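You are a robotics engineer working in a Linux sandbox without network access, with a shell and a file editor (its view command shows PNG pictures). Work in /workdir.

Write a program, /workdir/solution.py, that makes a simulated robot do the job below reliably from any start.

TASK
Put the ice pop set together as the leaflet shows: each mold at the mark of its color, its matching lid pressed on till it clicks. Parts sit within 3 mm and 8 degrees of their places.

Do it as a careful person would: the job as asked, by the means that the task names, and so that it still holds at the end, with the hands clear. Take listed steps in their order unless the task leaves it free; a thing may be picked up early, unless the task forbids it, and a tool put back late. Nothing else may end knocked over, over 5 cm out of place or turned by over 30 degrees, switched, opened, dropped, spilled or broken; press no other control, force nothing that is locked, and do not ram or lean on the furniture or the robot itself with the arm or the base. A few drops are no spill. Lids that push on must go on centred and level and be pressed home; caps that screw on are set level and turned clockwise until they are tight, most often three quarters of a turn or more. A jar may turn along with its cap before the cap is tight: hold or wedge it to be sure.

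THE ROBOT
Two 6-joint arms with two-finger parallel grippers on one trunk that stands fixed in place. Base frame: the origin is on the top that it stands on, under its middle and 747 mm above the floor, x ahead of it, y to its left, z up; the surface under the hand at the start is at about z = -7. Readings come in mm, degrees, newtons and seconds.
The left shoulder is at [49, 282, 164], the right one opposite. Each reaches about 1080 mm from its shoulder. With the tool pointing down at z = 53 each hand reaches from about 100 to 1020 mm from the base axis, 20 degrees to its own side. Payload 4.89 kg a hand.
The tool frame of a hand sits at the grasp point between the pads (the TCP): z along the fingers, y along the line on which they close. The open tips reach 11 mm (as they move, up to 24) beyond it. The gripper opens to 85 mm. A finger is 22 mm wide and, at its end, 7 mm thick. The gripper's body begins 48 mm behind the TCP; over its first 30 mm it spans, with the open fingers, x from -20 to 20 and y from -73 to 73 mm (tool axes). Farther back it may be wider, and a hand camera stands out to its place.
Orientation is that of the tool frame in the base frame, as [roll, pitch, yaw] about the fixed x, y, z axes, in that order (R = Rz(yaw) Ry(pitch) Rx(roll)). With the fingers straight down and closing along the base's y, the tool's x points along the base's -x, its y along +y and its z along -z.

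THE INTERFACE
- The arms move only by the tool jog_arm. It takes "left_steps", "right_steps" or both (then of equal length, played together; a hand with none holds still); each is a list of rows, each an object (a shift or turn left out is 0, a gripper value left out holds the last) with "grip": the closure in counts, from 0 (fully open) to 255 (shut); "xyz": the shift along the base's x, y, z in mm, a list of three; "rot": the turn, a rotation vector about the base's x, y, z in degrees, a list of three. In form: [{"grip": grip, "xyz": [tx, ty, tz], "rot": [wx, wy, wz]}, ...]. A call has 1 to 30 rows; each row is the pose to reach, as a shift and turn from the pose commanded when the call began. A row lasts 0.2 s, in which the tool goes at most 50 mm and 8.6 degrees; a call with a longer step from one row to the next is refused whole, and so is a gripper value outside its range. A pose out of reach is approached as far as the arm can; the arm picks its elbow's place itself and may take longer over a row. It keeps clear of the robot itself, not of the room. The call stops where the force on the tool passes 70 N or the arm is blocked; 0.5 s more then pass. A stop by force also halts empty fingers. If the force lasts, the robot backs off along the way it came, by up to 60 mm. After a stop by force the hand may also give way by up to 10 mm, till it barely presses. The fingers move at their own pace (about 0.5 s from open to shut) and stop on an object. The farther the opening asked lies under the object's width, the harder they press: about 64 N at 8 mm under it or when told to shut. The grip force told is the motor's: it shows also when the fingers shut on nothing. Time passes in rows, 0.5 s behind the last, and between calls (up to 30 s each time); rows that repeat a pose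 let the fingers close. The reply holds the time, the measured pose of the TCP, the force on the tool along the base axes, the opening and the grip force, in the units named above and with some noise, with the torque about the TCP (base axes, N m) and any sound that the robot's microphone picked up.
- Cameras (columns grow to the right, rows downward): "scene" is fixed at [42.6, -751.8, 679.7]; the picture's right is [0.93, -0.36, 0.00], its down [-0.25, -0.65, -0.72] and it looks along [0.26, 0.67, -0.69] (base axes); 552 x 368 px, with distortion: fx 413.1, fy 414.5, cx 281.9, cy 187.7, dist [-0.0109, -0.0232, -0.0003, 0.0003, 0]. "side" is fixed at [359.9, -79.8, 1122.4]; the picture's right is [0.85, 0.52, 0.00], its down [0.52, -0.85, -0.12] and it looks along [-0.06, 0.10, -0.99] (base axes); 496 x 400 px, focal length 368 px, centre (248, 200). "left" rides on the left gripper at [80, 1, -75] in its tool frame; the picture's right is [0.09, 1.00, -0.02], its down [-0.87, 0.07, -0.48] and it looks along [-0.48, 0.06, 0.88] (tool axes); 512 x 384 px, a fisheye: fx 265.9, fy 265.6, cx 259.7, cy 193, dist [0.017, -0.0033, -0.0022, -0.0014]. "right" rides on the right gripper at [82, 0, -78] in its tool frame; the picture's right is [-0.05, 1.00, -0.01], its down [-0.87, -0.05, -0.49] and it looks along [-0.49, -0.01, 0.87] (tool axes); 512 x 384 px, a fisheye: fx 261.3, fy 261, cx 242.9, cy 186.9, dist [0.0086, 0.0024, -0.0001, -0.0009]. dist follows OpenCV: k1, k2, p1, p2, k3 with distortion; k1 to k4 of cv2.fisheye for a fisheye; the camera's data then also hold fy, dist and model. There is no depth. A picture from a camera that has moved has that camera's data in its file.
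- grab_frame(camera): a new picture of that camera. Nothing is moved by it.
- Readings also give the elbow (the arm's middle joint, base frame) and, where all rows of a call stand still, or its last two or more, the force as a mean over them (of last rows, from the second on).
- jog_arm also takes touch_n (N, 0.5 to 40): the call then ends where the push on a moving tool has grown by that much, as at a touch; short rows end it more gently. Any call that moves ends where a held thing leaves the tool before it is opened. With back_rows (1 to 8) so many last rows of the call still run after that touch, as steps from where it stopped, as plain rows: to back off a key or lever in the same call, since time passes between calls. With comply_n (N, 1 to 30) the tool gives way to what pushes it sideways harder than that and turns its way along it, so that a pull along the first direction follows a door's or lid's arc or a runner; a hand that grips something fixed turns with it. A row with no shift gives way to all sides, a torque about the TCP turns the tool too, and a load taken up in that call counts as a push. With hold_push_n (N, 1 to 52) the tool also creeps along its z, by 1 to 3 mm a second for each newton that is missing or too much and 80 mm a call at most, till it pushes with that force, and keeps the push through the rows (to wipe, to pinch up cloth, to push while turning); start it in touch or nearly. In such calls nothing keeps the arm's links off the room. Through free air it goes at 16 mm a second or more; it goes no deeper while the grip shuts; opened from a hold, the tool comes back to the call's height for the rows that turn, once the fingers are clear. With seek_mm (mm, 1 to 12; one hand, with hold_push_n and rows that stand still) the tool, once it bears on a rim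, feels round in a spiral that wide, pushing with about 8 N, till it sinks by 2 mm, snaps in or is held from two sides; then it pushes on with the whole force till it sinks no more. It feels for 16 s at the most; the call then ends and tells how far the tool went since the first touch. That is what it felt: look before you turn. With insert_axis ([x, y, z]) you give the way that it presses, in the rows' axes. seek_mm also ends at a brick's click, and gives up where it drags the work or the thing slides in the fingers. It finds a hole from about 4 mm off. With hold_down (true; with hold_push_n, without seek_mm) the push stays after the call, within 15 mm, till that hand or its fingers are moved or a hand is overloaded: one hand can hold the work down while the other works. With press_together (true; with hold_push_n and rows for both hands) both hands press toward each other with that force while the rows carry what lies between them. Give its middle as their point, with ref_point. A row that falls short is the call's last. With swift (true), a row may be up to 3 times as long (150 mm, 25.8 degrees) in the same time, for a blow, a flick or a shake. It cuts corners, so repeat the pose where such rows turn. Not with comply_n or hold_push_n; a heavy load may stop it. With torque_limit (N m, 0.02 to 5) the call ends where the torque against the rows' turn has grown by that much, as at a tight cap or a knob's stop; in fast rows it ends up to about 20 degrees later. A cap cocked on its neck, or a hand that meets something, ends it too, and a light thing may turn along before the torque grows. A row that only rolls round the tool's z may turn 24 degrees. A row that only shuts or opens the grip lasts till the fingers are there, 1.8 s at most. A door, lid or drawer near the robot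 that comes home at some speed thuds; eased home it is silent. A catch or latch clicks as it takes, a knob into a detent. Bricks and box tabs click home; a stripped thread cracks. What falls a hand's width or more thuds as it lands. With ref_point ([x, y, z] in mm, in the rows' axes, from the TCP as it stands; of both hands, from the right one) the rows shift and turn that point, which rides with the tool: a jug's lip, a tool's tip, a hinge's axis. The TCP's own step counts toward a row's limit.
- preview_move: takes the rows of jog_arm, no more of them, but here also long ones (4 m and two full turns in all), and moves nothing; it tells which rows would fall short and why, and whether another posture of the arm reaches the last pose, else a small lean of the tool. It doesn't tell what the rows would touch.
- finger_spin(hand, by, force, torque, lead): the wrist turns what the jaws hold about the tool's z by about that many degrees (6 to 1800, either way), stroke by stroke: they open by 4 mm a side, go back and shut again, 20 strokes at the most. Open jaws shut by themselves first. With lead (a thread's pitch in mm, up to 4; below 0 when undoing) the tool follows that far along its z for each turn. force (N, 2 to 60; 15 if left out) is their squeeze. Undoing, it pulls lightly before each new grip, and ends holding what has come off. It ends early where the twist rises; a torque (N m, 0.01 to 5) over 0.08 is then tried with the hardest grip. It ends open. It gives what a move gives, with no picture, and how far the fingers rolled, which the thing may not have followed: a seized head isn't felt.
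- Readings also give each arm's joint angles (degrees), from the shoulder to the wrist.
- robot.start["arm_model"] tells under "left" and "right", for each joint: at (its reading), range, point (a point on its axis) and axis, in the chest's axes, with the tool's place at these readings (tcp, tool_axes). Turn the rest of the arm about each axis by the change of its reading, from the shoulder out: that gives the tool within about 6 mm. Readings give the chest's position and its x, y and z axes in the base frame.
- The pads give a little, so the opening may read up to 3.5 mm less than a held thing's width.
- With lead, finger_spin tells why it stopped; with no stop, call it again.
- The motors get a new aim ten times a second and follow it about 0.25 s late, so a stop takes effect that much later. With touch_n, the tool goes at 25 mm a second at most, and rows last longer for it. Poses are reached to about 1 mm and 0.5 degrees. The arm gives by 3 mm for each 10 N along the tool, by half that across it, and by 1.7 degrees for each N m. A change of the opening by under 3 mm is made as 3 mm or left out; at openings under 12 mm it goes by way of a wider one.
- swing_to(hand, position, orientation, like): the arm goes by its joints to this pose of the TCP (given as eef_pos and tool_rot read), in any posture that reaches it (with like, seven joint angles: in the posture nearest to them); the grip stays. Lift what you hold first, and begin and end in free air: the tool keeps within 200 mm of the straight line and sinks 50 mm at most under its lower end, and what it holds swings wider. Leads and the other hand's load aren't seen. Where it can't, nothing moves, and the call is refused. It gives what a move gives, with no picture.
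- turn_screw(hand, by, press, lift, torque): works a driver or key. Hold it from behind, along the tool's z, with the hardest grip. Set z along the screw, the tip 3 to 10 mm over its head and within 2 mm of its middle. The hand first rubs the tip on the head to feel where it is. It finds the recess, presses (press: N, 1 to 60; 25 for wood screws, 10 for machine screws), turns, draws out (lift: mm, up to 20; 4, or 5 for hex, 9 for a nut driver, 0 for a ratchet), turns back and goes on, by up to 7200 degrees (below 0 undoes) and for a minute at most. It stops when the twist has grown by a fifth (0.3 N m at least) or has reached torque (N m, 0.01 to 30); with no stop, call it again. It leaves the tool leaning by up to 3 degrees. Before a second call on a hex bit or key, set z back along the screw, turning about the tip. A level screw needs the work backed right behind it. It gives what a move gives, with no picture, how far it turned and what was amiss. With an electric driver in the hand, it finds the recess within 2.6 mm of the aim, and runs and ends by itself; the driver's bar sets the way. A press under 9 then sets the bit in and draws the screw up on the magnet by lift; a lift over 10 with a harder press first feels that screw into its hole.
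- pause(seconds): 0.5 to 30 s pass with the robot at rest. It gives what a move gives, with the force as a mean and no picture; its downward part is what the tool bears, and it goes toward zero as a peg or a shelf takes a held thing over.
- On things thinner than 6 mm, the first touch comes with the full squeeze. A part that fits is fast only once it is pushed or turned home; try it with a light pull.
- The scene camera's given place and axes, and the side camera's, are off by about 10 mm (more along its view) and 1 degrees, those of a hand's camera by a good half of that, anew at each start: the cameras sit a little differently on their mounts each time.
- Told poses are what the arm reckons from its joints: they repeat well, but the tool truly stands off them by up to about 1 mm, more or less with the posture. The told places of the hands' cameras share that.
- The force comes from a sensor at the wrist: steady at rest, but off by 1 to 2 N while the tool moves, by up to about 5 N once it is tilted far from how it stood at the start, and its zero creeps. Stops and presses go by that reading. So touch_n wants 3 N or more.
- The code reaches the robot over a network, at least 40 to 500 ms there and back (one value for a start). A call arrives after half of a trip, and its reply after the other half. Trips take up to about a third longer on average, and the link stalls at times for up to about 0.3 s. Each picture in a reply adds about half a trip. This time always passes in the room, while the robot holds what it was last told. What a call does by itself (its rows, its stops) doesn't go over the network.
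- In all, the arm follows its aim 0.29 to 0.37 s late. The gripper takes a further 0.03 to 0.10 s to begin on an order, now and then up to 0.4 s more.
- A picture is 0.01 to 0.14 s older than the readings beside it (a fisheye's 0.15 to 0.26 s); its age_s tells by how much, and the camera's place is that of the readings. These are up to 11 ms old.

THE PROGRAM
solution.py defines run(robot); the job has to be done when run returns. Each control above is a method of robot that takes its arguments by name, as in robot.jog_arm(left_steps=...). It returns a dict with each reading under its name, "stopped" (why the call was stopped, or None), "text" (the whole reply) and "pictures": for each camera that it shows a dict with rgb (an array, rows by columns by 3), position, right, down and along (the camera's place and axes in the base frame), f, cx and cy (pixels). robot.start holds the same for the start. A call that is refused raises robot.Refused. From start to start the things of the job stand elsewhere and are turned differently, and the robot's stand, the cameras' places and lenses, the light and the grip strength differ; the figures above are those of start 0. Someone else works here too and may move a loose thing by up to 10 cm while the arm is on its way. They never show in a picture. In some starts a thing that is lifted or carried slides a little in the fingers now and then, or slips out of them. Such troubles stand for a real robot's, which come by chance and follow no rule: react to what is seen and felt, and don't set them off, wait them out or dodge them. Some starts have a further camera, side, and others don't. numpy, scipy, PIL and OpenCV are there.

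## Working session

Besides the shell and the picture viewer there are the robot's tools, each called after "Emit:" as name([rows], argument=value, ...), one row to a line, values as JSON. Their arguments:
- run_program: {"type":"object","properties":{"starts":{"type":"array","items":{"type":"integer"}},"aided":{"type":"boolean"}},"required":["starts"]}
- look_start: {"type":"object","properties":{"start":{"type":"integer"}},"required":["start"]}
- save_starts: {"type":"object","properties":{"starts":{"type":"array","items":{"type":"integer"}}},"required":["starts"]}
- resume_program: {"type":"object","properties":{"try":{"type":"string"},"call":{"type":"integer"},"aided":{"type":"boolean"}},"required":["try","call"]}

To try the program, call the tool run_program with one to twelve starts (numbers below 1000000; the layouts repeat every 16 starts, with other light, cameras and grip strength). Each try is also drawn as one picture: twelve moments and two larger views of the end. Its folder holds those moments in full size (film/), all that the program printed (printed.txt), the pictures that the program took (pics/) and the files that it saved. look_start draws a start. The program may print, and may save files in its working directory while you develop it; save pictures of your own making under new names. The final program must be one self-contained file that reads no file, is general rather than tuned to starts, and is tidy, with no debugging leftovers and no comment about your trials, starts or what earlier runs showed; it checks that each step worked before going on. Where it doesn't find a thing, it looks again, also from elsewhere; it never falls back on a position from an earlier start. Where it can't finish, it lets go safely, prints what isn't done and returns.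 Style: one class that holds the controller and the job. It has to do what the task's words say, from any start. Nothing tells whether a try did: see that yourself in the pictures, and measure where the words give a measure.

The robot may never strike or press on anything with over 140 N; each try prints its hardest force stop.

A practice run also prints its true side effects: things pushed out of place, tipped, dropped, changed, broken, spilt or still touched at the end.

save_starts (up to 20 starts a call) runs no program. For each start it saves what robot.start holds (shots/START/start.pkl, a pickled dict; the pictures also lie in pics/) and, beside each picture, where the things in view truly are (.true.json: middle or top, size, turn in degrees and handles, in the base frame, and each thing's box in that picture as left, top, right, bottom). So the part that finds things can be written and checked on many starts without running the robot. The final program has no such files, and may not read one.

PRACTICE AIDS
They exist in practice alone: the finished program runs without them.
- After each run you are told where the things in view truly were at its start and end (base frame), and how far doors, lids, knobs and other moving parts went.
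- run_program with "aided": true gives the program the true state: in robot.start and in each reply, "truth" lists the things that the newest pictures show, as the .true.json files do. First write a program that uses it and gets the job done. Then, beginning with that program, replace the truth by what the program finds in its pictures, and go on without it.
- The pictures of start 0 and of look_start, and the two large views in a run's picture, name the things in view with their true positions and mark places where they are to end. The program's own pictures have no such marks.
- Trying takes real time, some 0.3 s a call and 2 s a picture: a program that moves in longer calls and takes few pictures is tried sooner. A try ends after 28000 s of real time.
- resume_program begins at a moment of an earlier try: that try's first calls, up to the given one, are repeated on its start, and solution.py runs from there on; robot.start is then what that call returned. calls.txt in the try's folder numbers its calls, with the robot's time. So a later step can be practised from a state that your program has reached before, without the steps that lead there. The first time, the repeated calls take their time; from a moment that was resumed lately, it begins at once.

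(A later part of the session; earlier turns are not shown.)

```bash
cd /workdir && cat src/40_know.py src/50_plan.py
```

```text
    # ------------------------------------------------------------ getting to know the scene

    def read_marks(self, hand):
        """Find the frame on the table and read which color belongs to which hole."""
        aims = ((440, 0, 0), (440, 120, -30), (440, -120, 30), (330, 0, 0), (520, 0, 40),
                (350, 200, 0), (350, -200, 0))
        for view in chain.from_iterable(self.look(hand, [x, y, self.table], 470, heading, 78)
                                        for x, y, heading in aims):
            smooth = cv2.blur(view.raw, (5, 5)).reshape(-1, 3)
            white = smooth[smooth.min(1) >= np.percentile(smooth.min(1), 99)].mean(0)
            self.gains[hand] = white.mean() / white
            pose, slots = self.find_marks(self.develop(view), self.table + FRAME_ON_TABLE)
            if len(slots) == 6:
                self.slots = slots
            if pose is not None and len(self.slots["red"]) == 1:
                self.frame.pose = pose
                return
        raise RuntimeError("the frame's marks aren't found")

    def sight_marks(self, hand):
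        """Views of the frame from all round, each with the pixels of the marks' middles."""
        viewpoints = ((400, 0, 85), (290, 0, 55), (270, -55, 60), (260, -110, 78),
                      (255, -50, 95), (255, 50, 95), (260, 110, 78), (270, 55, 60))
        sightings = []
        for view in chain.from_iterable(self.look(hand, self.frame.pose[:3, 3], *viewpoint)
                                        for viewpoint in viewpoints):
            pose, _ = self.find_marks(view, self.frame.pose[2, 3])
            if pose is not None:
                result = self.fit(self.frame, pose, [view], FREE, 12)
                if result.score > 0.7 and result.seen > 0.7:
                    self.frame.pose = pose
                    sightings.append((view, result.pose))
        return sightings

    def solve_mounts(self, sightings):
        """Fit the cameras' mounts, the set's scale and the frame's pose as each hand saw it.

        Returns these and the worst view's miss in pixels.
        """
        def unpack(values):
            return [(shift(v[:3]) @ turn(v[3:6]), shift(v[6:9]) @ turn(v[9] * Z))
                    for v in values[1:].reshape(-1, 10)]

        def misses(values):
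            rows = []
            for (mount, frame), seen in zip(unpack(values), sightings.values()):
                for view, pose in seen:
                    mounted = SimpleNamespace(**{**vars(view), "pose": view.told @ mount})
                    rows.append(project(mounted, apply(frame, MARKS * values[0]))
                                - project(view, apply(pose, MARKS * self.scale)))
            return np.ravel(rows)

        guess = [self.scale]
        for seen in sightings.values():
            pose = seen[-1][1]
            guess += [0] * 6 + [*pose[:3, 3], np.degrees(np.arctan2(pose[1, 0], pose[0, 0]))]
        result = least_squares(misses, guess, x_scale="jac")
        worst = length(result.fun.reshape(-1, 6, 2)).mean(1).max()
        return unpack(result.x), result.x[0], worst

    def calibrate(self):
        """Learn the cameras' mounts and color casts, the set's scale and the table's height."""
        sightings = {}
        for hand in HANDS:
            self.park(OTHER[hand])
            for _ in range(4):
                self.read_marks(hand)
                seen = self.sight_marks(hand)
                if len(seen) >= 6 and self.solve_mounts({hand: seen})[2] < 1.2:
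                    break
            else:
                raise RuntimeError(f"the {hand} camera's views of the frame don't agree")
            sightings[hand] = seen
            bar = np.linspace(-80 * X, 80 * X, 9)[None]
            white = np.concatenate([sample(view.raw, project(view, apply(pose, bar)))[0]
                                    for view, pose in seen]) + 1.0
            self.gains[hand] = np.median(white.mean(1, keepdims=True) / white, axis=0)
        solved, self.scale, _ = self.solve_mounts(sightings)
        self.mount = {hand: mount for hand, (mount, _) in zip(HANDS, solved)}
        self.frame.pose = solved[-1][1]
        self.table = np.mean([frame[2, 3] for _, frame in solved]) - FRAME_ON_TABLE * self.scale

    def notice(self, views):
        """Bring the poses of the loose things up to date."""
        for color in ("wood", "teal", *COLORS):
            things = [thing for thing in self.things
                      if thing.color == color and not thing.seated and thing.in_tool is None]
            claims, taken, doubtful = [], [], []
            for thing in things:
                sure = False
                if thing.pose is not None:
                    fit = self.fit(thing, thing.pose, views, RESTING if color in COLORS else LEVEL, 5)
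                    if fit.seen > 0.7 and fit.score > 0.7 and fit.merit > thing.merit / 2:
                        claims.append((max(fit.merit, thing.merit), thing, fit.pose))
                    elif fit.seen < 0.5 or fit.score > 0.35:
                        claims.append((thing.merit, thing, thing.pose))
                    elif color not in COLORS:
                        claims.append((0.0, thing, thing.pose))
                    sure = fit.seen > 0.7 and fit.score > 0.85
                if sure:
                    taken.append(fit.middle)
                if not sure or fit.merit < 50:
                    doubtful.append(thing)
            claims += [(fit.merit, thing, fit.pose) for thing in doubtful
                       for fit in self.spot(thing, views, taken, resting=True)]
            taken = []
            for thing in things:
                thing.pose, thing.merit = None, 0.0
            for merit, thing, pose in sorted(claims, key=lambda claim: -claim[0]):
                middle = apply(pose, self.middle(thing))
                if thing.pose is None and all(length((middle - place)[:2]) > 25 for place in taken):
                    thing.pose, thing.merit = pose, merit
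                    taken.append(middle)

    def sweep(self, hand):
        """Look over the middle of the table and the hand's side of it."""
        self.park(OTHER[hand])
        side = SIDE[hand]
        views = self.look(hand, [280, 0, self.table], 470, 0, 90)
        self.notice(views)
        views += self.look(hand, [330, 330 * side, self.table], 420, 0, 92)
        views += self.look(hand, [500, 300 * side, self.table], 420, -20 * side, 75)
        if not views:
            raise RuntimeError(f"the {hand} camera gets no view of the table")
        self.notice(views)
        return views

    def survey(self):
        """Find the leaflet, the loose things and the walls."""
        views = []
        for y, distance in ((-80, 480), (80, 480), (0, 380), (180, 400), (-160, 400)):
            views += self.look("right", [660, y, 110], distance, 0, 45)
            self.leaflet.pose = self.find_leaflet(views)
            if self.leaflet.pose is not None:
                break
        else:
            raise RuntimeError("the leaflet isn't found")
        ahead = unit(self.leaflet.pose[:3, 1] * [1, 1, 0])
        self.bounds["far"] = (self.leaflet.pose[:3, 3] + 230 * ahead, ahead)
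        self.sweep("right")
        self.surveyed = True
        self.bounds["left"] = self.find_wall(self.sweep("left"), np.degrees(np.arcsin(ahead[1])))

    def inspect(self, thing, hand, target):
        """Look closely at a place from two sides. Returns the views and the best fit of the thing."""
        self.park(OTHER[hand])
        away = target - self.shoulder[hand]
        heading = np.degrees(np.arctan2(away[1], away[0])) + 10 * thing.troubles * self.rng.normal()
        distance = 250 if thing.color in COLORS else 330
        views = self.look(hand, target, distance, heading - 65, 68)
        views += self.look(hand, target, distance, heading + 65, 68)
        self.notice(views)
        if thing is self.frame:
            fits = self.spot_frame(views)
        else:
            twin = self.twin(thing)
            loose = twin and twin.merit > 50 and not twin.seated
            taken = [apply(twin.pose, self.middle(twin))] if loose else []
            fits = self.spot(thing, views, taken, resting=True)
            if thing.color in COLORS and not any(fit.score > 0.8 for fit in fits):
                fits += self.spot(thing, views, taken, resting=False)
        return views, max((fit for fit in fits if fit.score > 0.62), key=lambda fit: fit.merit, default=None)

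    def follow_up(self, thing, hands, places):
        """Inspect a few places, and those that turn up there. Returns close views of the thing."""
        visited = []
        while places and len(visited) < 4:
            visited.append(np.minimum(places[0], [np.inf, np.inf, self.table + 80]))
            hand = max(hands, key=lambda hand: SIDE[hand] * visited[-1][1])
            views, fit = self.inspect(thing, hand, visited[-1])
            if fit and length((fit.middle - visited[-1])[:2]) < 60:
                thing.pose, thing.merit = thing.pose if thing.seated else fit.pose, fit.merit
                self.relocate(thing, fit.pose)
                return views
            places = [place for place in places + self.clues(thing, views)
                      if length((place - np.array(visited))[:, :2]).min() > 50]
            if fit:
                places.insert(0, fit.middle)
        return []

    def locate(self, thing):
        """Find a thing where it was last seen, or else anywhere. Returns close views of it."""
        hands = [hand for hand in HANDS if self.held[hand] is None]
        self.headroom = 80.0 if thing.troubles else 0.0
        try:
            self.back_off()
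            for sweeper in (None, *hands[::1 if thing.kind == "mold" else -1]):
                views = self.sweep(sweeper) if sweeper else []
                places = [] if thing.pose is None else [apply(thing.pose, self.middle(thing))]
                views = self.follow_up(thing, hands, places + self.clues(thing, views))
                if views:
                    return views
        finally:
            self.headroom = 0.0
        raise RuntimeError(f"the {thing.name} isn't found")

    def clues(self, thing, views):
        """Places where something of the thing's color shows that nothing known accounts for."""
        if thing is self.frame:
            poses = [self.find_marks(view, self.table + 50)[0] for view in views]
            return [pose[:3, 3] for pose in poses if pose is not None]
        known = self.boxes([self.leaflet, self.block])
        blobs = [blob for blob in self.patches(thing, views, unexplained=True)
                 if np.all(np.abs(blob.point[:2] - [350, 0]) < [450, 700])
                 and self.visible(blob.view, blob.point[None], known)[0]]
        blobs.sort(key=lambda blob: -(likeness(blob.view.hsv[blob.mask], thing.color) > 0.9).sum())
        return [blob.point for blob in blobs[:3]]

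    # ------------------------------------------------------------ planning

    def grasp_of(self, hand):
        """The hand's grasp on what it holds. A grasp has the tool's pose in the thing's axes."""
        return SimpleNamespace(tool=inverse(self.held[hand].in_tool), width=self.opening(hand))

    def top_grasps(self, thing):
        """The two grasps from straight above."""
        tips, width, spare = TOP_GRASPS[thing.kind]
        width *= self.scale
        tool = shift((tips * self.scale + tip_reach(width)) * Z) @ DOWN
        return [SimpleNamespace(tool=tool @ turn(flip * Z), width=width, depth=0.0,
                                opening=width + spare, cost=0.0) for flip in (0, 180)]

    def side_grasps(self, thing):
        """Grasps across a part, from roughly above, as deep as what it lies on allows."""
        floor = max(apply(thing.pose, np.concatenate(self.pieces(thing)))[:, 2].min() - 1, self.table)
        leans = [0] if thing.pose[2, 2] > 0.9 else range(-33, 34, 11)
        for (z, widths, cost), face, lean, pitch, flip in product(
                WAISTS[thing.kind], range(4), leans, range(-48, 85, 12), (0, 180)):
            width = widths[face % 2] * self.scale
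            tool = (shift(z * self.scale * Z) @ turn((90 * face + lean) * Z) @ turn((90 + pitch) * X)
                    @ turn((90 + flip) * Z))
            across, closing, ahead, height = (thing.pose @ tool)[2]
            if ahead < -0.55:
                spare = height - floor - 3 - 11 * abs(across) - (width / 2 + 14) * abs(closing)
                depth = min(spare / -ahead, 13)
                if depth > 1.5:
                    tilt = np.degrees(np.arccos(min(-ahead, 1)))
                    yield SimpleNamespace(
                        tool=tool @ shift((depth - tip_reach(width)) * Z), width=width, depth=depth,
                        opening=width + 16, cost=4 + cost + (lean / 6) ** 2 + tilt / 9 + 10 / depth)

    def approach_room(self, hand, tool, opening, other, boxes):
        """The least room on the straight way in along the fingers."""
        room = np.inf
        for back in np.linspace(0, APPROACH, 4):
            room = min(room, self.room_at(hand, tool @ shift(-back * Z), other, boxes, opening))
            if room < -4:
                break
        return room

    def fitted_in(self, hand, thing, grasp, other, boxes):
        """A grasp and its room. In a tight spot the fingers open less, then also go less deep."""
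        room = self.approach_room(hand, thing.pose @ grasp.tool, grasp.opening, other, boxes)
        for wanted, back in ((4, 0), (1.2, max(grasp.depth - 3, 0))):
            if -9 < room < wanted:
                grasp = SimpleNamespace(tool=grasp.tool @ shift(-back * Z), width=grasp.width,
                                        opening=grasp.width + 9, cost=grasp.cost + 4)
                room = self.approach_room(hand, thing.pose @ grasp.tool, grasp.opening, other, boxes)
        return grasp, room

    def ranked_grasps(self, thing):
        """The free grasps of a thing where it is, as (cost, hand, grasp), the best first."""
        grasps = [] if thing is self.frame else list(self.side_grasps(thing))
        own = self.boxes([thing])
        grasps = [grasp for grasp in grasps if box_gap(
            moved(thing.pose @ grasp.tool, gripper_spheres(round(grasp.width + 12))), own) > 0]
        if thing.pose[2, 2] > 0.6:
            grasps += self.top_grasps(thing)
        boxes, ranked = self.obstacles(thing), []
        for hand in HANDS:
            other = self.parked(OTHER[hand])
            for grasp in grasps:
                grasp, room = self.fitted_in(hand, thing, grasp, other, boxes)
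                room += 0.5 * thing.troubles
                if room > 1.2:
                    reach_over = (max(0, 50 - SIDE[hand] * (thing.pose @ grasp.tool)[1, 3]) / 140) ** 2
                    variety = thing.troubles * self.rng.random()
                    ranked.append((grasp.cost + reach_over + variety + 40 / min(room, 12), hand, grasp))
        return sorted(ranked, key=lambda choice: choice[0])

    def way_up(self, hand):
        """The direction in which to lift a thing: along its axis if it stands, or else the freest."""
        thing, tool = self.held[hand], self.tool(hand)
        if thing.pose[2, 2] > 0.8:
            return thing.pose[:3, 2]
        other, boxes, load = self.body(OTHER[hand]), self.obstacles(), self.load(hand)
        slanted = [apply(turn(heading * Z) @ turn(25 * Y), Z) for heading in range(0, 360, 45)]
        return max([-tool[:3, 2], Z, *slanted], key=lambda way: sum(
            min(self.room_at(hand, shift(far * way) @ tool, other, boxes, load=load), far / 5)
            for far in np.linspace(10, APPROACH, 6)))

    def seat(self, thing, slot=None):
        """The pose at which a thing belongs, or that which it would have in another slot."""
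        if thing is self.frame:
            return self.stand.pose @ shift(FRAME_ON_STAND * self.scale * Z)
        hole = HOLES[self.slots[thing.color][0] if slot is None else slot]
        sunk = FLANGE if thing.kind == "mold" else FLANGE - RIM + PLATE
        return self.frame.pose @ shift((hole - sunk * Z) * self.scale)

    def easiest_turn(self, hand, thing, grasp, pose, yaws):
        """The pose, turned by one of the yaws, at which the hand sets a thing down best; or None."""
        beneath = [self.frame, self.twin(thing) if thing.kind == "lid" else None]
        other, boxes, best = self.parked(OTHER[hand]), self.obstacles(thing, *beneath), (-np.inf, None)
        for yaw in yaws:
            turned = pose_of((turn(yaw * Z) @ pose)[:3, :3], pose[:3, 3])
            room = min(self.room_at(hand, shift(up * Z) @ turned @ grasp.tool, other, boxes,
                                    grasp.width + RELEASE) for up in (0, 30, HOVER))
            if room > 1.5:
                merit = min(room, 20) - abs(self.solve(hand, turned @ grasp.tool)[5]) / 10
                best = max(best, (merit, turned), key=lambda choice: choice[0])
        return best[1]

    def layings(self, hand):
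        """Poses of the tool at which what it holds, or else its fingers, are just above the table."""
        thing, grasp, boxes = self.held[hand], self.grasp_of(hand), self.obstacles()
        fingers = moved(grasp.tool, gripper_spheres(round(grasp.width + RELEASE)))
        spheres = np.r_[fingers, np.pad(np.concatenate(self.pieces(thing)), ((0, 0), (0, 1)))]
        rests = [turn(tilt) @ turn(flip * Z) for tilt, _ in RESTS[thing.kind] for flip in (0, 180)]
        spots = sorted(product(range(330, 540, 35), range(-330, 340, 55), [self.table]),
                       key=lambda spot: abs(spot[1]) / 8 - box_gap(np.array([[*spot, 0]]), boxes))
        for rest in sorted(rests, key=lambda rest: (rest @ grasp.tool)[2, 2]):
            height = 3 - (moved(rest, spheres) @ [0, 0, 1, -1]).min()
            for spot in spots[:8]:
                pose = shift(spot + height * Z) @ rest
                pose = self.easiest_turn(hand, thing, grasp, pose, range(0, 360, 30))
                if pose is not None:
                    yield pose @ grasp.tool

    def meeting(self, giver, thing, held):
        """A pose at which the giver can hand a part over, and the taker's grasp; or None."""
        taker, boxes, best = OTHER[giver], self.obstacles(thing), (7, None)
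        wrist = -held.tool[:3, 2]
        roll = turn(np.degrees(np.arctan2(wrist[1], -wrist[0])) * Z)
        for place, heading, tilt in product(MEETINGS, (0, 25, -25), (45, 25, 65)):
            pose = (shift(place + self.table * Z) @ turn((heading + 90 * SIDE[taker]) * Z)
                    @ turn(tilt * Y) @ roll @ shift(-self.middle(thing)))
            joints = self.solve(giver, pose @ held.tool)
            if joints is None or box_gap(moved(pose, rod(0 * Z, 100 * Z, 30)), boxes) < 25:
                continue
            for grasp in self.top_grasps(thing):
                room = self.approach_room(taker, pose @ grasp.tool, grasp.opening,
                                          self.body(giver, joints, held.width), boxes)
                if room > best[0]:
                    other = self.body(taker, self.solve(taker, pose @ grasp.tool), grasp.width)
                    room = min(room, self.approach_room(giver, pose @ held.tool, held.width + RELEASE,
                                                        other, boxes))
                if room > best[0] + 1:
                    best = (room, (pose, grasp))
            if best[0] > 12:
                break
        return best[1]

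    def next_step(self, hand, thing, grasp):
        """With this grasp, the step that brings a thing nearer to its seat; or None."""
        tips = apply(grasp.tool, tip_reach(grasp.width) * Z)
        if grasp.tool[2, 2] < -0.6 and tips[2] > (TOP_GRASPS[thing.kind][0] - 5) * self.scale:
            seat = self.easiest_turn(hand, thing, grasp, self.seat(thing), (0, 180))
            return None if seat is None else partial(self.set_in, hand, seat)
        if thing is self.frame or grasp.tool[2, 0] > 0 or self.easiest_turn(
                OTHER[hand], thing, self.top_grasps(thing)[0], self.seat(thing), (0, 180)) is None:
            return None
        plan = self.meeting(hand, thing, grasp)
        return plan and partial(self.hand_over, hand, *plan)

    def choices(self, thing):
        """Hands and grasps to try: first the good ones that lead on, then the best of all."""
        ranked = self.ranked_grasps(thing)
        yield from islice(((hand, grasp) for cost, hand, grasp in ranked[:30]
                           if cost < ranked[0][0] + 9 and self.next_step(hand, thing, grasp)), 4)
        yield from ((hand, grasp) for _, hand, grasp in ranked[:6])

    def pushes(self, thing):
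        """Strokes (hand, start, shift) that push a lying part into the open, the best first."""
        boxes, spheres = self.obstacles(thing), moved(thing.pose, self.spheres(thing))
        middle = apply(thing.pose, self.middle(thing))
        strokes = []
        for heading in range(0, 360, 20):
            way = turn(heading * Z)[:3, 0]
            gaps = [box_gap(moved(shift(way * far), spheres), boxes) for far in (0, 15, 30, STROKE)]
            if min(gaps) > min(gaps[0], 0) - 2:
                outlying = length((middle + STROKE * way)[:2] - [400, 0])
                strokes.append((outlying / 3 - min(gaps[-1], 50) + 5 * self.rng.random(), heading, way))
        leans = [0 * X] + [angle * axis for angle in (22, -22, 44, -44) for axis in (X, Y)]
        for _, heading, way in sorted(strokes):
            behind = ((middle - spheres[:, :3]) @ way).max() + 20
            tips = np.r_[(middle - behind * way)[:2], max(middle[2] - 8, self.table + 9)]
            stroke = (STROKE + 10) * way
            for lean, hand, spin in product(leans, HANDS, range(4)):
                tool = (shift(tips) @ turn(heading * Z) @ turn(lean) @ turn(90 * spin * Z) @ DOWN
                        @ shift(-tip_reach(0) * Z))
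                other = self.parked(OTHER[hand])
                if all(self.approach_room(hand, shift(part * stroke) @ tool, 0, other, boxes) > 3
                       for part in (0, 0.5, 1)):
                    yield hand, tool, stroke
```

```bash
cd /workdir && cat src/60_hand.py src/70_job.py src/90_main.py; cat runs/034_start4812/printed.txt
```

```text
    # ------------------------------------------------------------ handling

    def measure_held(self, hand, views):
        """Find how a thing lies in the hand, also if it has slid or swung, unless the fingers hide it."""
        thing, tool = self.held[hand], self.tool(hand)
        pads, middle, fits = tool @ shift(14 * Z), shift(self.middle(thing)), []
        for slip, reach in [(np.eye(4), 3), *product(SLIPS, [12])]:
            guess = pads @ slip @ inverse(pads) @ thing.pose
            fit = self.fit(thing, guess, views, GRIPPED, reach, tool[:3, :3])
            fit.doubt = min(length(difference(thing.pose @ middle, fit.pose @ middle)).sum() / 12, 1)
            fits.append(fit)
            if not fits[0].seen:
                return
            if fit.score > 0.85:
                break
        fit = max(fits, key=lambda fit: fit.score - 0.05 * fit.doubt)
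        if fit.score < 0.35 + 0.15 * fit.doubt:
            raise RuntimeError(f"the {thing.name} isn't seen in the {hand} hand")
        thing.pose, thing.in_tool = fit.pose, inverse(tool) @ fit.pose

    def take(self, hand, thing, grasp, tool):
        """Feel the last straight way into a grasp and close the fingers, or back out again."""
        start = self.tool(hand)
        touched = self.follow(hand, [tool], step=6, touch_n=4)
        if length(self.tool(hand)[:3, 3] - tool[:3, 3]) < 4:
            self.trim(hand, self.tool(hand) @ shift(-2 * Z) if touched else tool)
            self.set_opening(hand, 0)
            if 0.93 * grasp.width - 4.5 < self.opening(hand) < grasp.width + 5.5:
                thing.in_tool = inverse(self.tool(hand)) @ tool @ inverse(grasp.tool)
                thing.width = min(self.opening(hand), grasp.width)
                self.held = {hand: thing, OTHER[hand]: None}
                return
            self.set_opening(hand, grasp.opening)
        self.follow(hand, [start], step=15)
        raise RuntimeError(f"the {hand} hand hasn't got hold of the {thing.name}")

    def let_go(self, hand, way_out):
        if self.held[hand] is not None:
            self.held[hand].in_tool, self.held[hand] = None, None
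        self.set_opening(hand, self.opening(hand) + RELEASE)
        self.follow(hand, [shift(way_out) @ self.tool(hand)], step=20)

    def nudge(self, thing):
        """Push a part that can't be gripped where it lies, with shut fingers."""
        for hand, tool, stroke in islice(self.pushes(thing), 6):
            if self.come_near(hand, tool, 0):
                if not self.follow(hand, [tool], step=6, touch_n=4):
                    self.follow(hand, [shift(stroke) @ tool], step=6, touch_n=4)
                    thing.pose = shift(STROKE * unit(stroke)) @ thing.pose
                self.follow(hand, [self.tool(hand) @ shift(-APPROACH * Z)], step=15)
                return
        raise RuntimeError(f"no hand can get at the {thing.name}")

    def come_near(self, hand, tool, opening):
        """Go to the start of the straight way to a pose. Tells whether there was a way."""
        self.park(OTHER[hand])
        self.set_opening(hand, opening)
        poses = self.route(hand, tool @ shift(-APPROACH * Z))
        if poses:
            self.arrive(hand, poses)
        return bool(poses)

    def pick(self, thing):
        """Pick a thing up. A lid that was set loosely into its seat is pressed on instead."""
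        for hand, grasp in self.choices(thing):
            if self.come_near(hand, thing.pose @ grasp.tool, grasp.opening):
                break
        else:
            self.nudge(thing)
            return
        fit = self.fit(thing, thing.pose, [self.picture(hand)], UNMOVED)
        strayed = length(fit.middle - apply(thing.pose, self.middle(thing)))
        if fit.seen > 0.3 and (fit.score < 0.45 - 0.1 * thing.troubles or strayed > 4 + thing.troubles):
            raise RuntimeError(f"the {thing.name} isn't where it was")
        self.take(hand, thing, grasp, thing.pose @ grasp.tool)
        if thing.kind == "lid" and self.at_seat(thing) and not thing.fallen:
            self.finish(hand)
            return
        thing.fallen = False
        self.arrive(hand, [shift(APPROACH * self.way_up(hand)) @ self.tool(hand)], step=15)

    def hand_over(self, giver, pose, grasp):
        taker, thing = OTHER[giver], self.held[giver]
        self.park(taker)
        self.travel(giver, pose @ inverse(thing.in_tool))
        self.set_opening(taker, grasp.opening)
        self.travel(taker, pose @ grasp.tool @ shift(-APPROACH * Z))
        views = [self.picture(giver), self.picture(taker)]
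        self.measure_held(giver, views)
        fit = self.fit(thing, thing.pose, views[1:], CENTRED, 5, self.tool(taker)[:3, :3])
        tool = (fit.pose if fit.score > 0.4 else thing.pose) @ grasp.tool
        room = self.approach_room(taker, tool, grasp.opening, self.body(giver), self.obstacles())
        if room < 2 or length(difference(pose, thing.pose)[1]) > 30:
            raise RuntimeError(f"the {thing.name} has slid in the {giver} hand")
        self.arrive(taker, [tool @ shift(-40 * Z)], step=20)
        self.take(taker, thing, grasp, tool)
        self.let_go(giver, -APPROACH * self.tool(giver)[:3, 2])
        self.measure_held(taker, [self.picture(giver), self.picture(taker)])

    def lay_down(self, hand):
        """Put what a hand holds on the freest spot of the table."""
        self.park(OTHER[hand])
        for tool in islice(self.layings(hand), 8):
            poses = self.route(hand, shift(50 * Z) @ tool)
            if poses:
                self.arrive(hand, poses)
                self.follow(hand, [shift(-7 * Z) @ tool], step=5, touch_n=4)
                self.let_go(hand, -APPROACH * self.tool(hand)[:3, 2])
                return
        raise RuntimeError(f"there is no room to lay the {self.held[hand].name} down")

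    def side_view(self, hand, seat):
        """The other camera's view of what a hand holds over a seat."""
        thing, helper = self.held[hand], OTHER[hand]
        ahead = seat[:3, 1] * -np.sign(seat[:3, 1] @ [0.8, SIDE[helper], 0])
        heading = np.degrees(np.arctan2(ahead[1], ahead[0]))
        if thing.troubles:
            heading += self.rng.uniform(-55, 55)
        lowered = self.body(hand, self.solve(hand, seat @ inverse(thing.in_tool)))
        views = self.look(helper, apply(thing.pose, self.middle(thing)), 290, heading, 40, [lowered])
        if not views:
            raise RuntimeError(f"the {helper} camera gets no view of the {thing.name}")
        return views[0]

    def sight_seat(self, hand, seat):
        """Measure a held thing and its seat with both cameras, whose views the marks tie together."""
        thing, base = self.held[hand], self.base(self.held[hand])
        views = [self.side_view(hand, seat), self.picture(hand)]
        if thing is self.frame:
            self.measure_held(hand, views[1:])
        fits = [self.fit(self.frame, self.frame.pose, [view], RESTING) for view in views]
        if min(fit.score for fit in fits) > 0.7:
            hole = apply(inverse(self.frame.pose), seat[:3, 3]) * [1, 1, 0]
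            views[0].pose = shift(apply(fits[1].pose, hole) - apply(fits[0].pose, hole)) @ views[0].pose
        fit = self.fit(base, base.pose, views, UNMOVED)
        if fit.score < 0.6 or length(fit.pose[:3, 3] - base.pose[:3, 3]) > 8:
            self.locate(base)
            raise RuntimeError(f"the {base.name} wasn't where it had been")
        if thing is not self.frame:
            seat = fit.pose @ inverse(base.pose) @ seat
            self.relocate(base, fit.pose)
            self.measure_held(hand, views)
        return seat

    def set_in(self, hand, seat):
        """Lower a thing into its seat till it is felt there."""
        thing = self.held[hand]
        hover = shift((35 if thing is self.frame else HOVER) * Z)
        self.park(OTHER[hand])
        self.travel(hand, hover @ seat @ inverse(thing.in_tool))
        goal = self.sight_seat(hand, seat) @ inverse(thing.in_tool)
        self.trim(hand, hover @ goal)
        felt = self.follow(hand, [shift(16 * Z) @ goal], step=6, touch_n=5)
        if not felt:
            self.trim(hand, shift(16 * Z) @ goal)
            felt = self.follow(hand, [shift(-8 * Z) @ goal], step=2, touch_n=5)
        if 4.5 < self.tool(hand)[2, 3] - goal[2, 3] < 15 and not thing.clicked:
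            self.jog(hand, [{}] * 4, hold_push_n=12, seek_mm=4, insert_axis=[0, 0, -1])
        if not thing.clicked and (not felt or self.tool(hand)[2, 3] - goal[2, 3] > 5.5):
            self.follow(hand, [hover @ goal], step=15)
            if thing is self.frame:
                self.locate(self.stand)
            raise RuntimeError(f"the {thing.name} hasn't gone in")
        self.finish(hand)

    def press(self, hand):
        """Press a lid on, harder and harder till it clicks, and ease off again."""
        lid = self.held[hand]
        for force in (15, 28, 40, 52):
            if not lid.clicked:
                self.jog(hand, [{}] * 10, hold_push_n=force, insert_axis=[0, 0, -1])
        if not lid.clicked:
            self.jog(hand, [{"xyz": [0, 0, -2.5]}] * 4)
        for _ in range(4):
            force = np.array(self.reading[f"{hand}_wrist_force"])
            if force[2] > 5:
                self.jog(hand, [{"xyz": (force * [0.1, 0.1, 0.25]).tolist()}] * 2)

    def try_pull(self, hand):
        """Lift a lid that was silent. It is fast if its mold comes along, and is then put back."""
        lid, mold, down = self.held[hand], self.twin(self.held[hand]), self.tool(hand)
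        self.arrive(hand, [shift(25 * Z) @ down], step=5)
        views = [self.side_view(hand, shift(-25 * Z) @ lid.pose)]
        stayed, came = (self.fit(mold, shift(up * Z) @ mold.pose, views, SEATED, 5) for up in (0, 25))
        if stayed.score > came.score:
            raise RuntimeError(f"the {lid.name} hasn't clicked")
        lid.clicked = True
        self.follow(hand, [down], step=3, touch_n=5)

    def finish(self, hand):
        """Press a lid on, let go of what is in its seat, and check it by its click or by eye."""
        thing = self.held[hand]
        if thing.kind == "lid" and self.tool(hand)[2, 2] < -0.985:
            self.press(hand)
            if not thing.clicked:
                self.try_pull(hand)
        self.let_go(hand, 80 * Z)
        if thing.clicked:
            self.note_seated(thing)
        elif thing.kind != "lid":
            views = [self.picture(each) for each in HANDS]
            fit = self.fit(thing, thing.pose, views, SEATED)
            if fit.score > 0.5:
                thing.pose = fit.pose
                self.check_seated(thing, views)
        self.park(OTHER[hand])

    def check_seated(self, thing, views):
        """Note a thing as seated if the views also show what bears it in the right place."""
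        if self.at_seat(thing, leeway=3):
            base = self.base(thing)
            guess = self.beneath(thing.pose) if thing is self.frame else base.pose
            fit = self.fit(base, guess, views, UNMOVED, 5)
            if fit.score > 0.75:
                self.relocate(base, fit.pose)
            elif thing is self.frame:
                return
            else:
                self.locate(base)
            if self.at_seat(thing):
                self.note_seated(thing)

    def beneath(self, pose):
        """The stand's pose if the frame sits on it at this pose."""
        yaw = np.degrees(np.arctan2(pose[1, 0], pose[0, 0]))
        return shift(pose[:3, 3] - FRAME_ON_STAND * self.scale * Z) @ turn(yaw * Z)

    def at_seat(self, thing, leeway=1):
        """Whether a thing's pose is that of its seat. A lid may still stand proud."""
        if thing is not self.frame and not self.frame.seated:
            return False
        bearing = shift(BEARINGS[thing.kind] * self.scale * Z)
        off = inverse(self.seat(thing) @ bearing) @ thing.pose @ bearing
        aside, above, angle = np.multiply(SEAT_TOLERANCES[thing.kind], leeway)
        return (length(off[:2, 3]) < aside and abs(off[2, 3]) < above
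                and min(abs(off[0, 0]), off[2, 2]) > np.cos(np.radians(angle)))

    def note_seated(self, thing):
        if thing is self.frame:
            self.stand.pose = self.beneath(thing.pose)
        thing.pose = self.seat(thing)
        thing.seated = self.stand.seated = True
    # ------------------------------------------------------------ the job

    def fetch(self, thing):
        """Find a thing and pick it up, unless it turns out to be home already."""
        if thing.clicked:
            self.note_seated(thing)
            return
        views = self.locate(thing)
        if thing is self.frame and (self.stand.pose is None or thing.pose[2, 3] < self.table + 30):
            self.locate(self.stand)
        elif thing.kind != "lid" and not thing.fallen:
            self.check_seated(thing, views)
        if not thing.seated:
            self.pick(thing)

    def bring_home(self, thing):
        """Take one step after another, each from the state at hand, till a thing is seated."""
        failures = 0
        for _ in range(16):
            hand = next((hand for hand in HANDS if self.held[hand] is not None), None)
            try:
                self.back_off()
                if hand is None:
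                    self.fetch(thing)
                elif self.held[hand] is thing and failures < 3 and (
                        step := self.next_step(hand, thing, self.grasp_of(hand))):
                    step()
                else:
                    self.lay_down(hand)
                    thing.troubles = min(thing.troubles + 1, 5)
                failures = 0
            except RuntimeError as trouble:
                print(f"{thing.name}: {trouble}")
                failures += 1
                thing.troubles = min(thing.troubles + 1, 5)
            if thing.seated or failures > 5:
                return

    @staticmethod
    def insist(step):
        for _ in range(2):
            try:
                return step()
            except RuntimeError as trouble:
                print(f"Looking again: {trouble}")
        return step()

    def assemble(self):
        self.insist(self.calibrate)
        self.insist(self.survey)
        for group in [[self.frame]] + [[self.parts[kind, color] for color in colors]
                                       for kind, colors in STEPS]:
            for thing in group * 2:
                if not thing.seated:
                    self.bring_home(thing)
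            if not all(thing.seated for thing in group):
                raise RuntimeError("a step of the leaflet can't be finished")

    def run(self):
        try:
            self.assemble()
        except RuntimeError as trouble:
            print(f"Giving up: {trouble}")
        for hand in HANDS * 2:
            try:
                if self.held[hand] is not None:
                    self.lay_down(hand)
                self.park(hand)
            except RuntimeError as trouble:
                print(f"While withdrawing: {trouble}")
        left = [thing.name for thing in (self.frame, *self.parts.values()) if not thing.seated]
        print("Not in place: " + ", ".join(left) if left else "The set is put together.")


def run(robot):
    IcePopJob(robot).run()
purple mold: no hand can get at the purple mold
purple mold: no hand can get at the purple mold
purple mold: no hand can get at the purple mold
purple mold: no hand can get at the purple mold
purple mold: no hand can get at the purple mold
purple mold: no hand can get at the purple mold
green mold: the left hand fell short: stopped in row 6 (left hand): the held thing left the tool; the commanded pose is now the measured one
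green mold: the green mold has slipped from the left hand
purple mold: no hand can get at the purple mold
purple mold: no hand can get at the purple mold
purple mold: no hand can get at the purple mold
purple mold: no hand can get at the purple mold
purple mold: no hand can get at the purple mold
purple mold: no hand can get at the purple mold
Giving up: a step of the leaflet can't be finished
Not in place: purple mold, yellow mold, orange mold, red mold, purple lid, blue lid, green lid, yellow lid, orange lid, red lid
```

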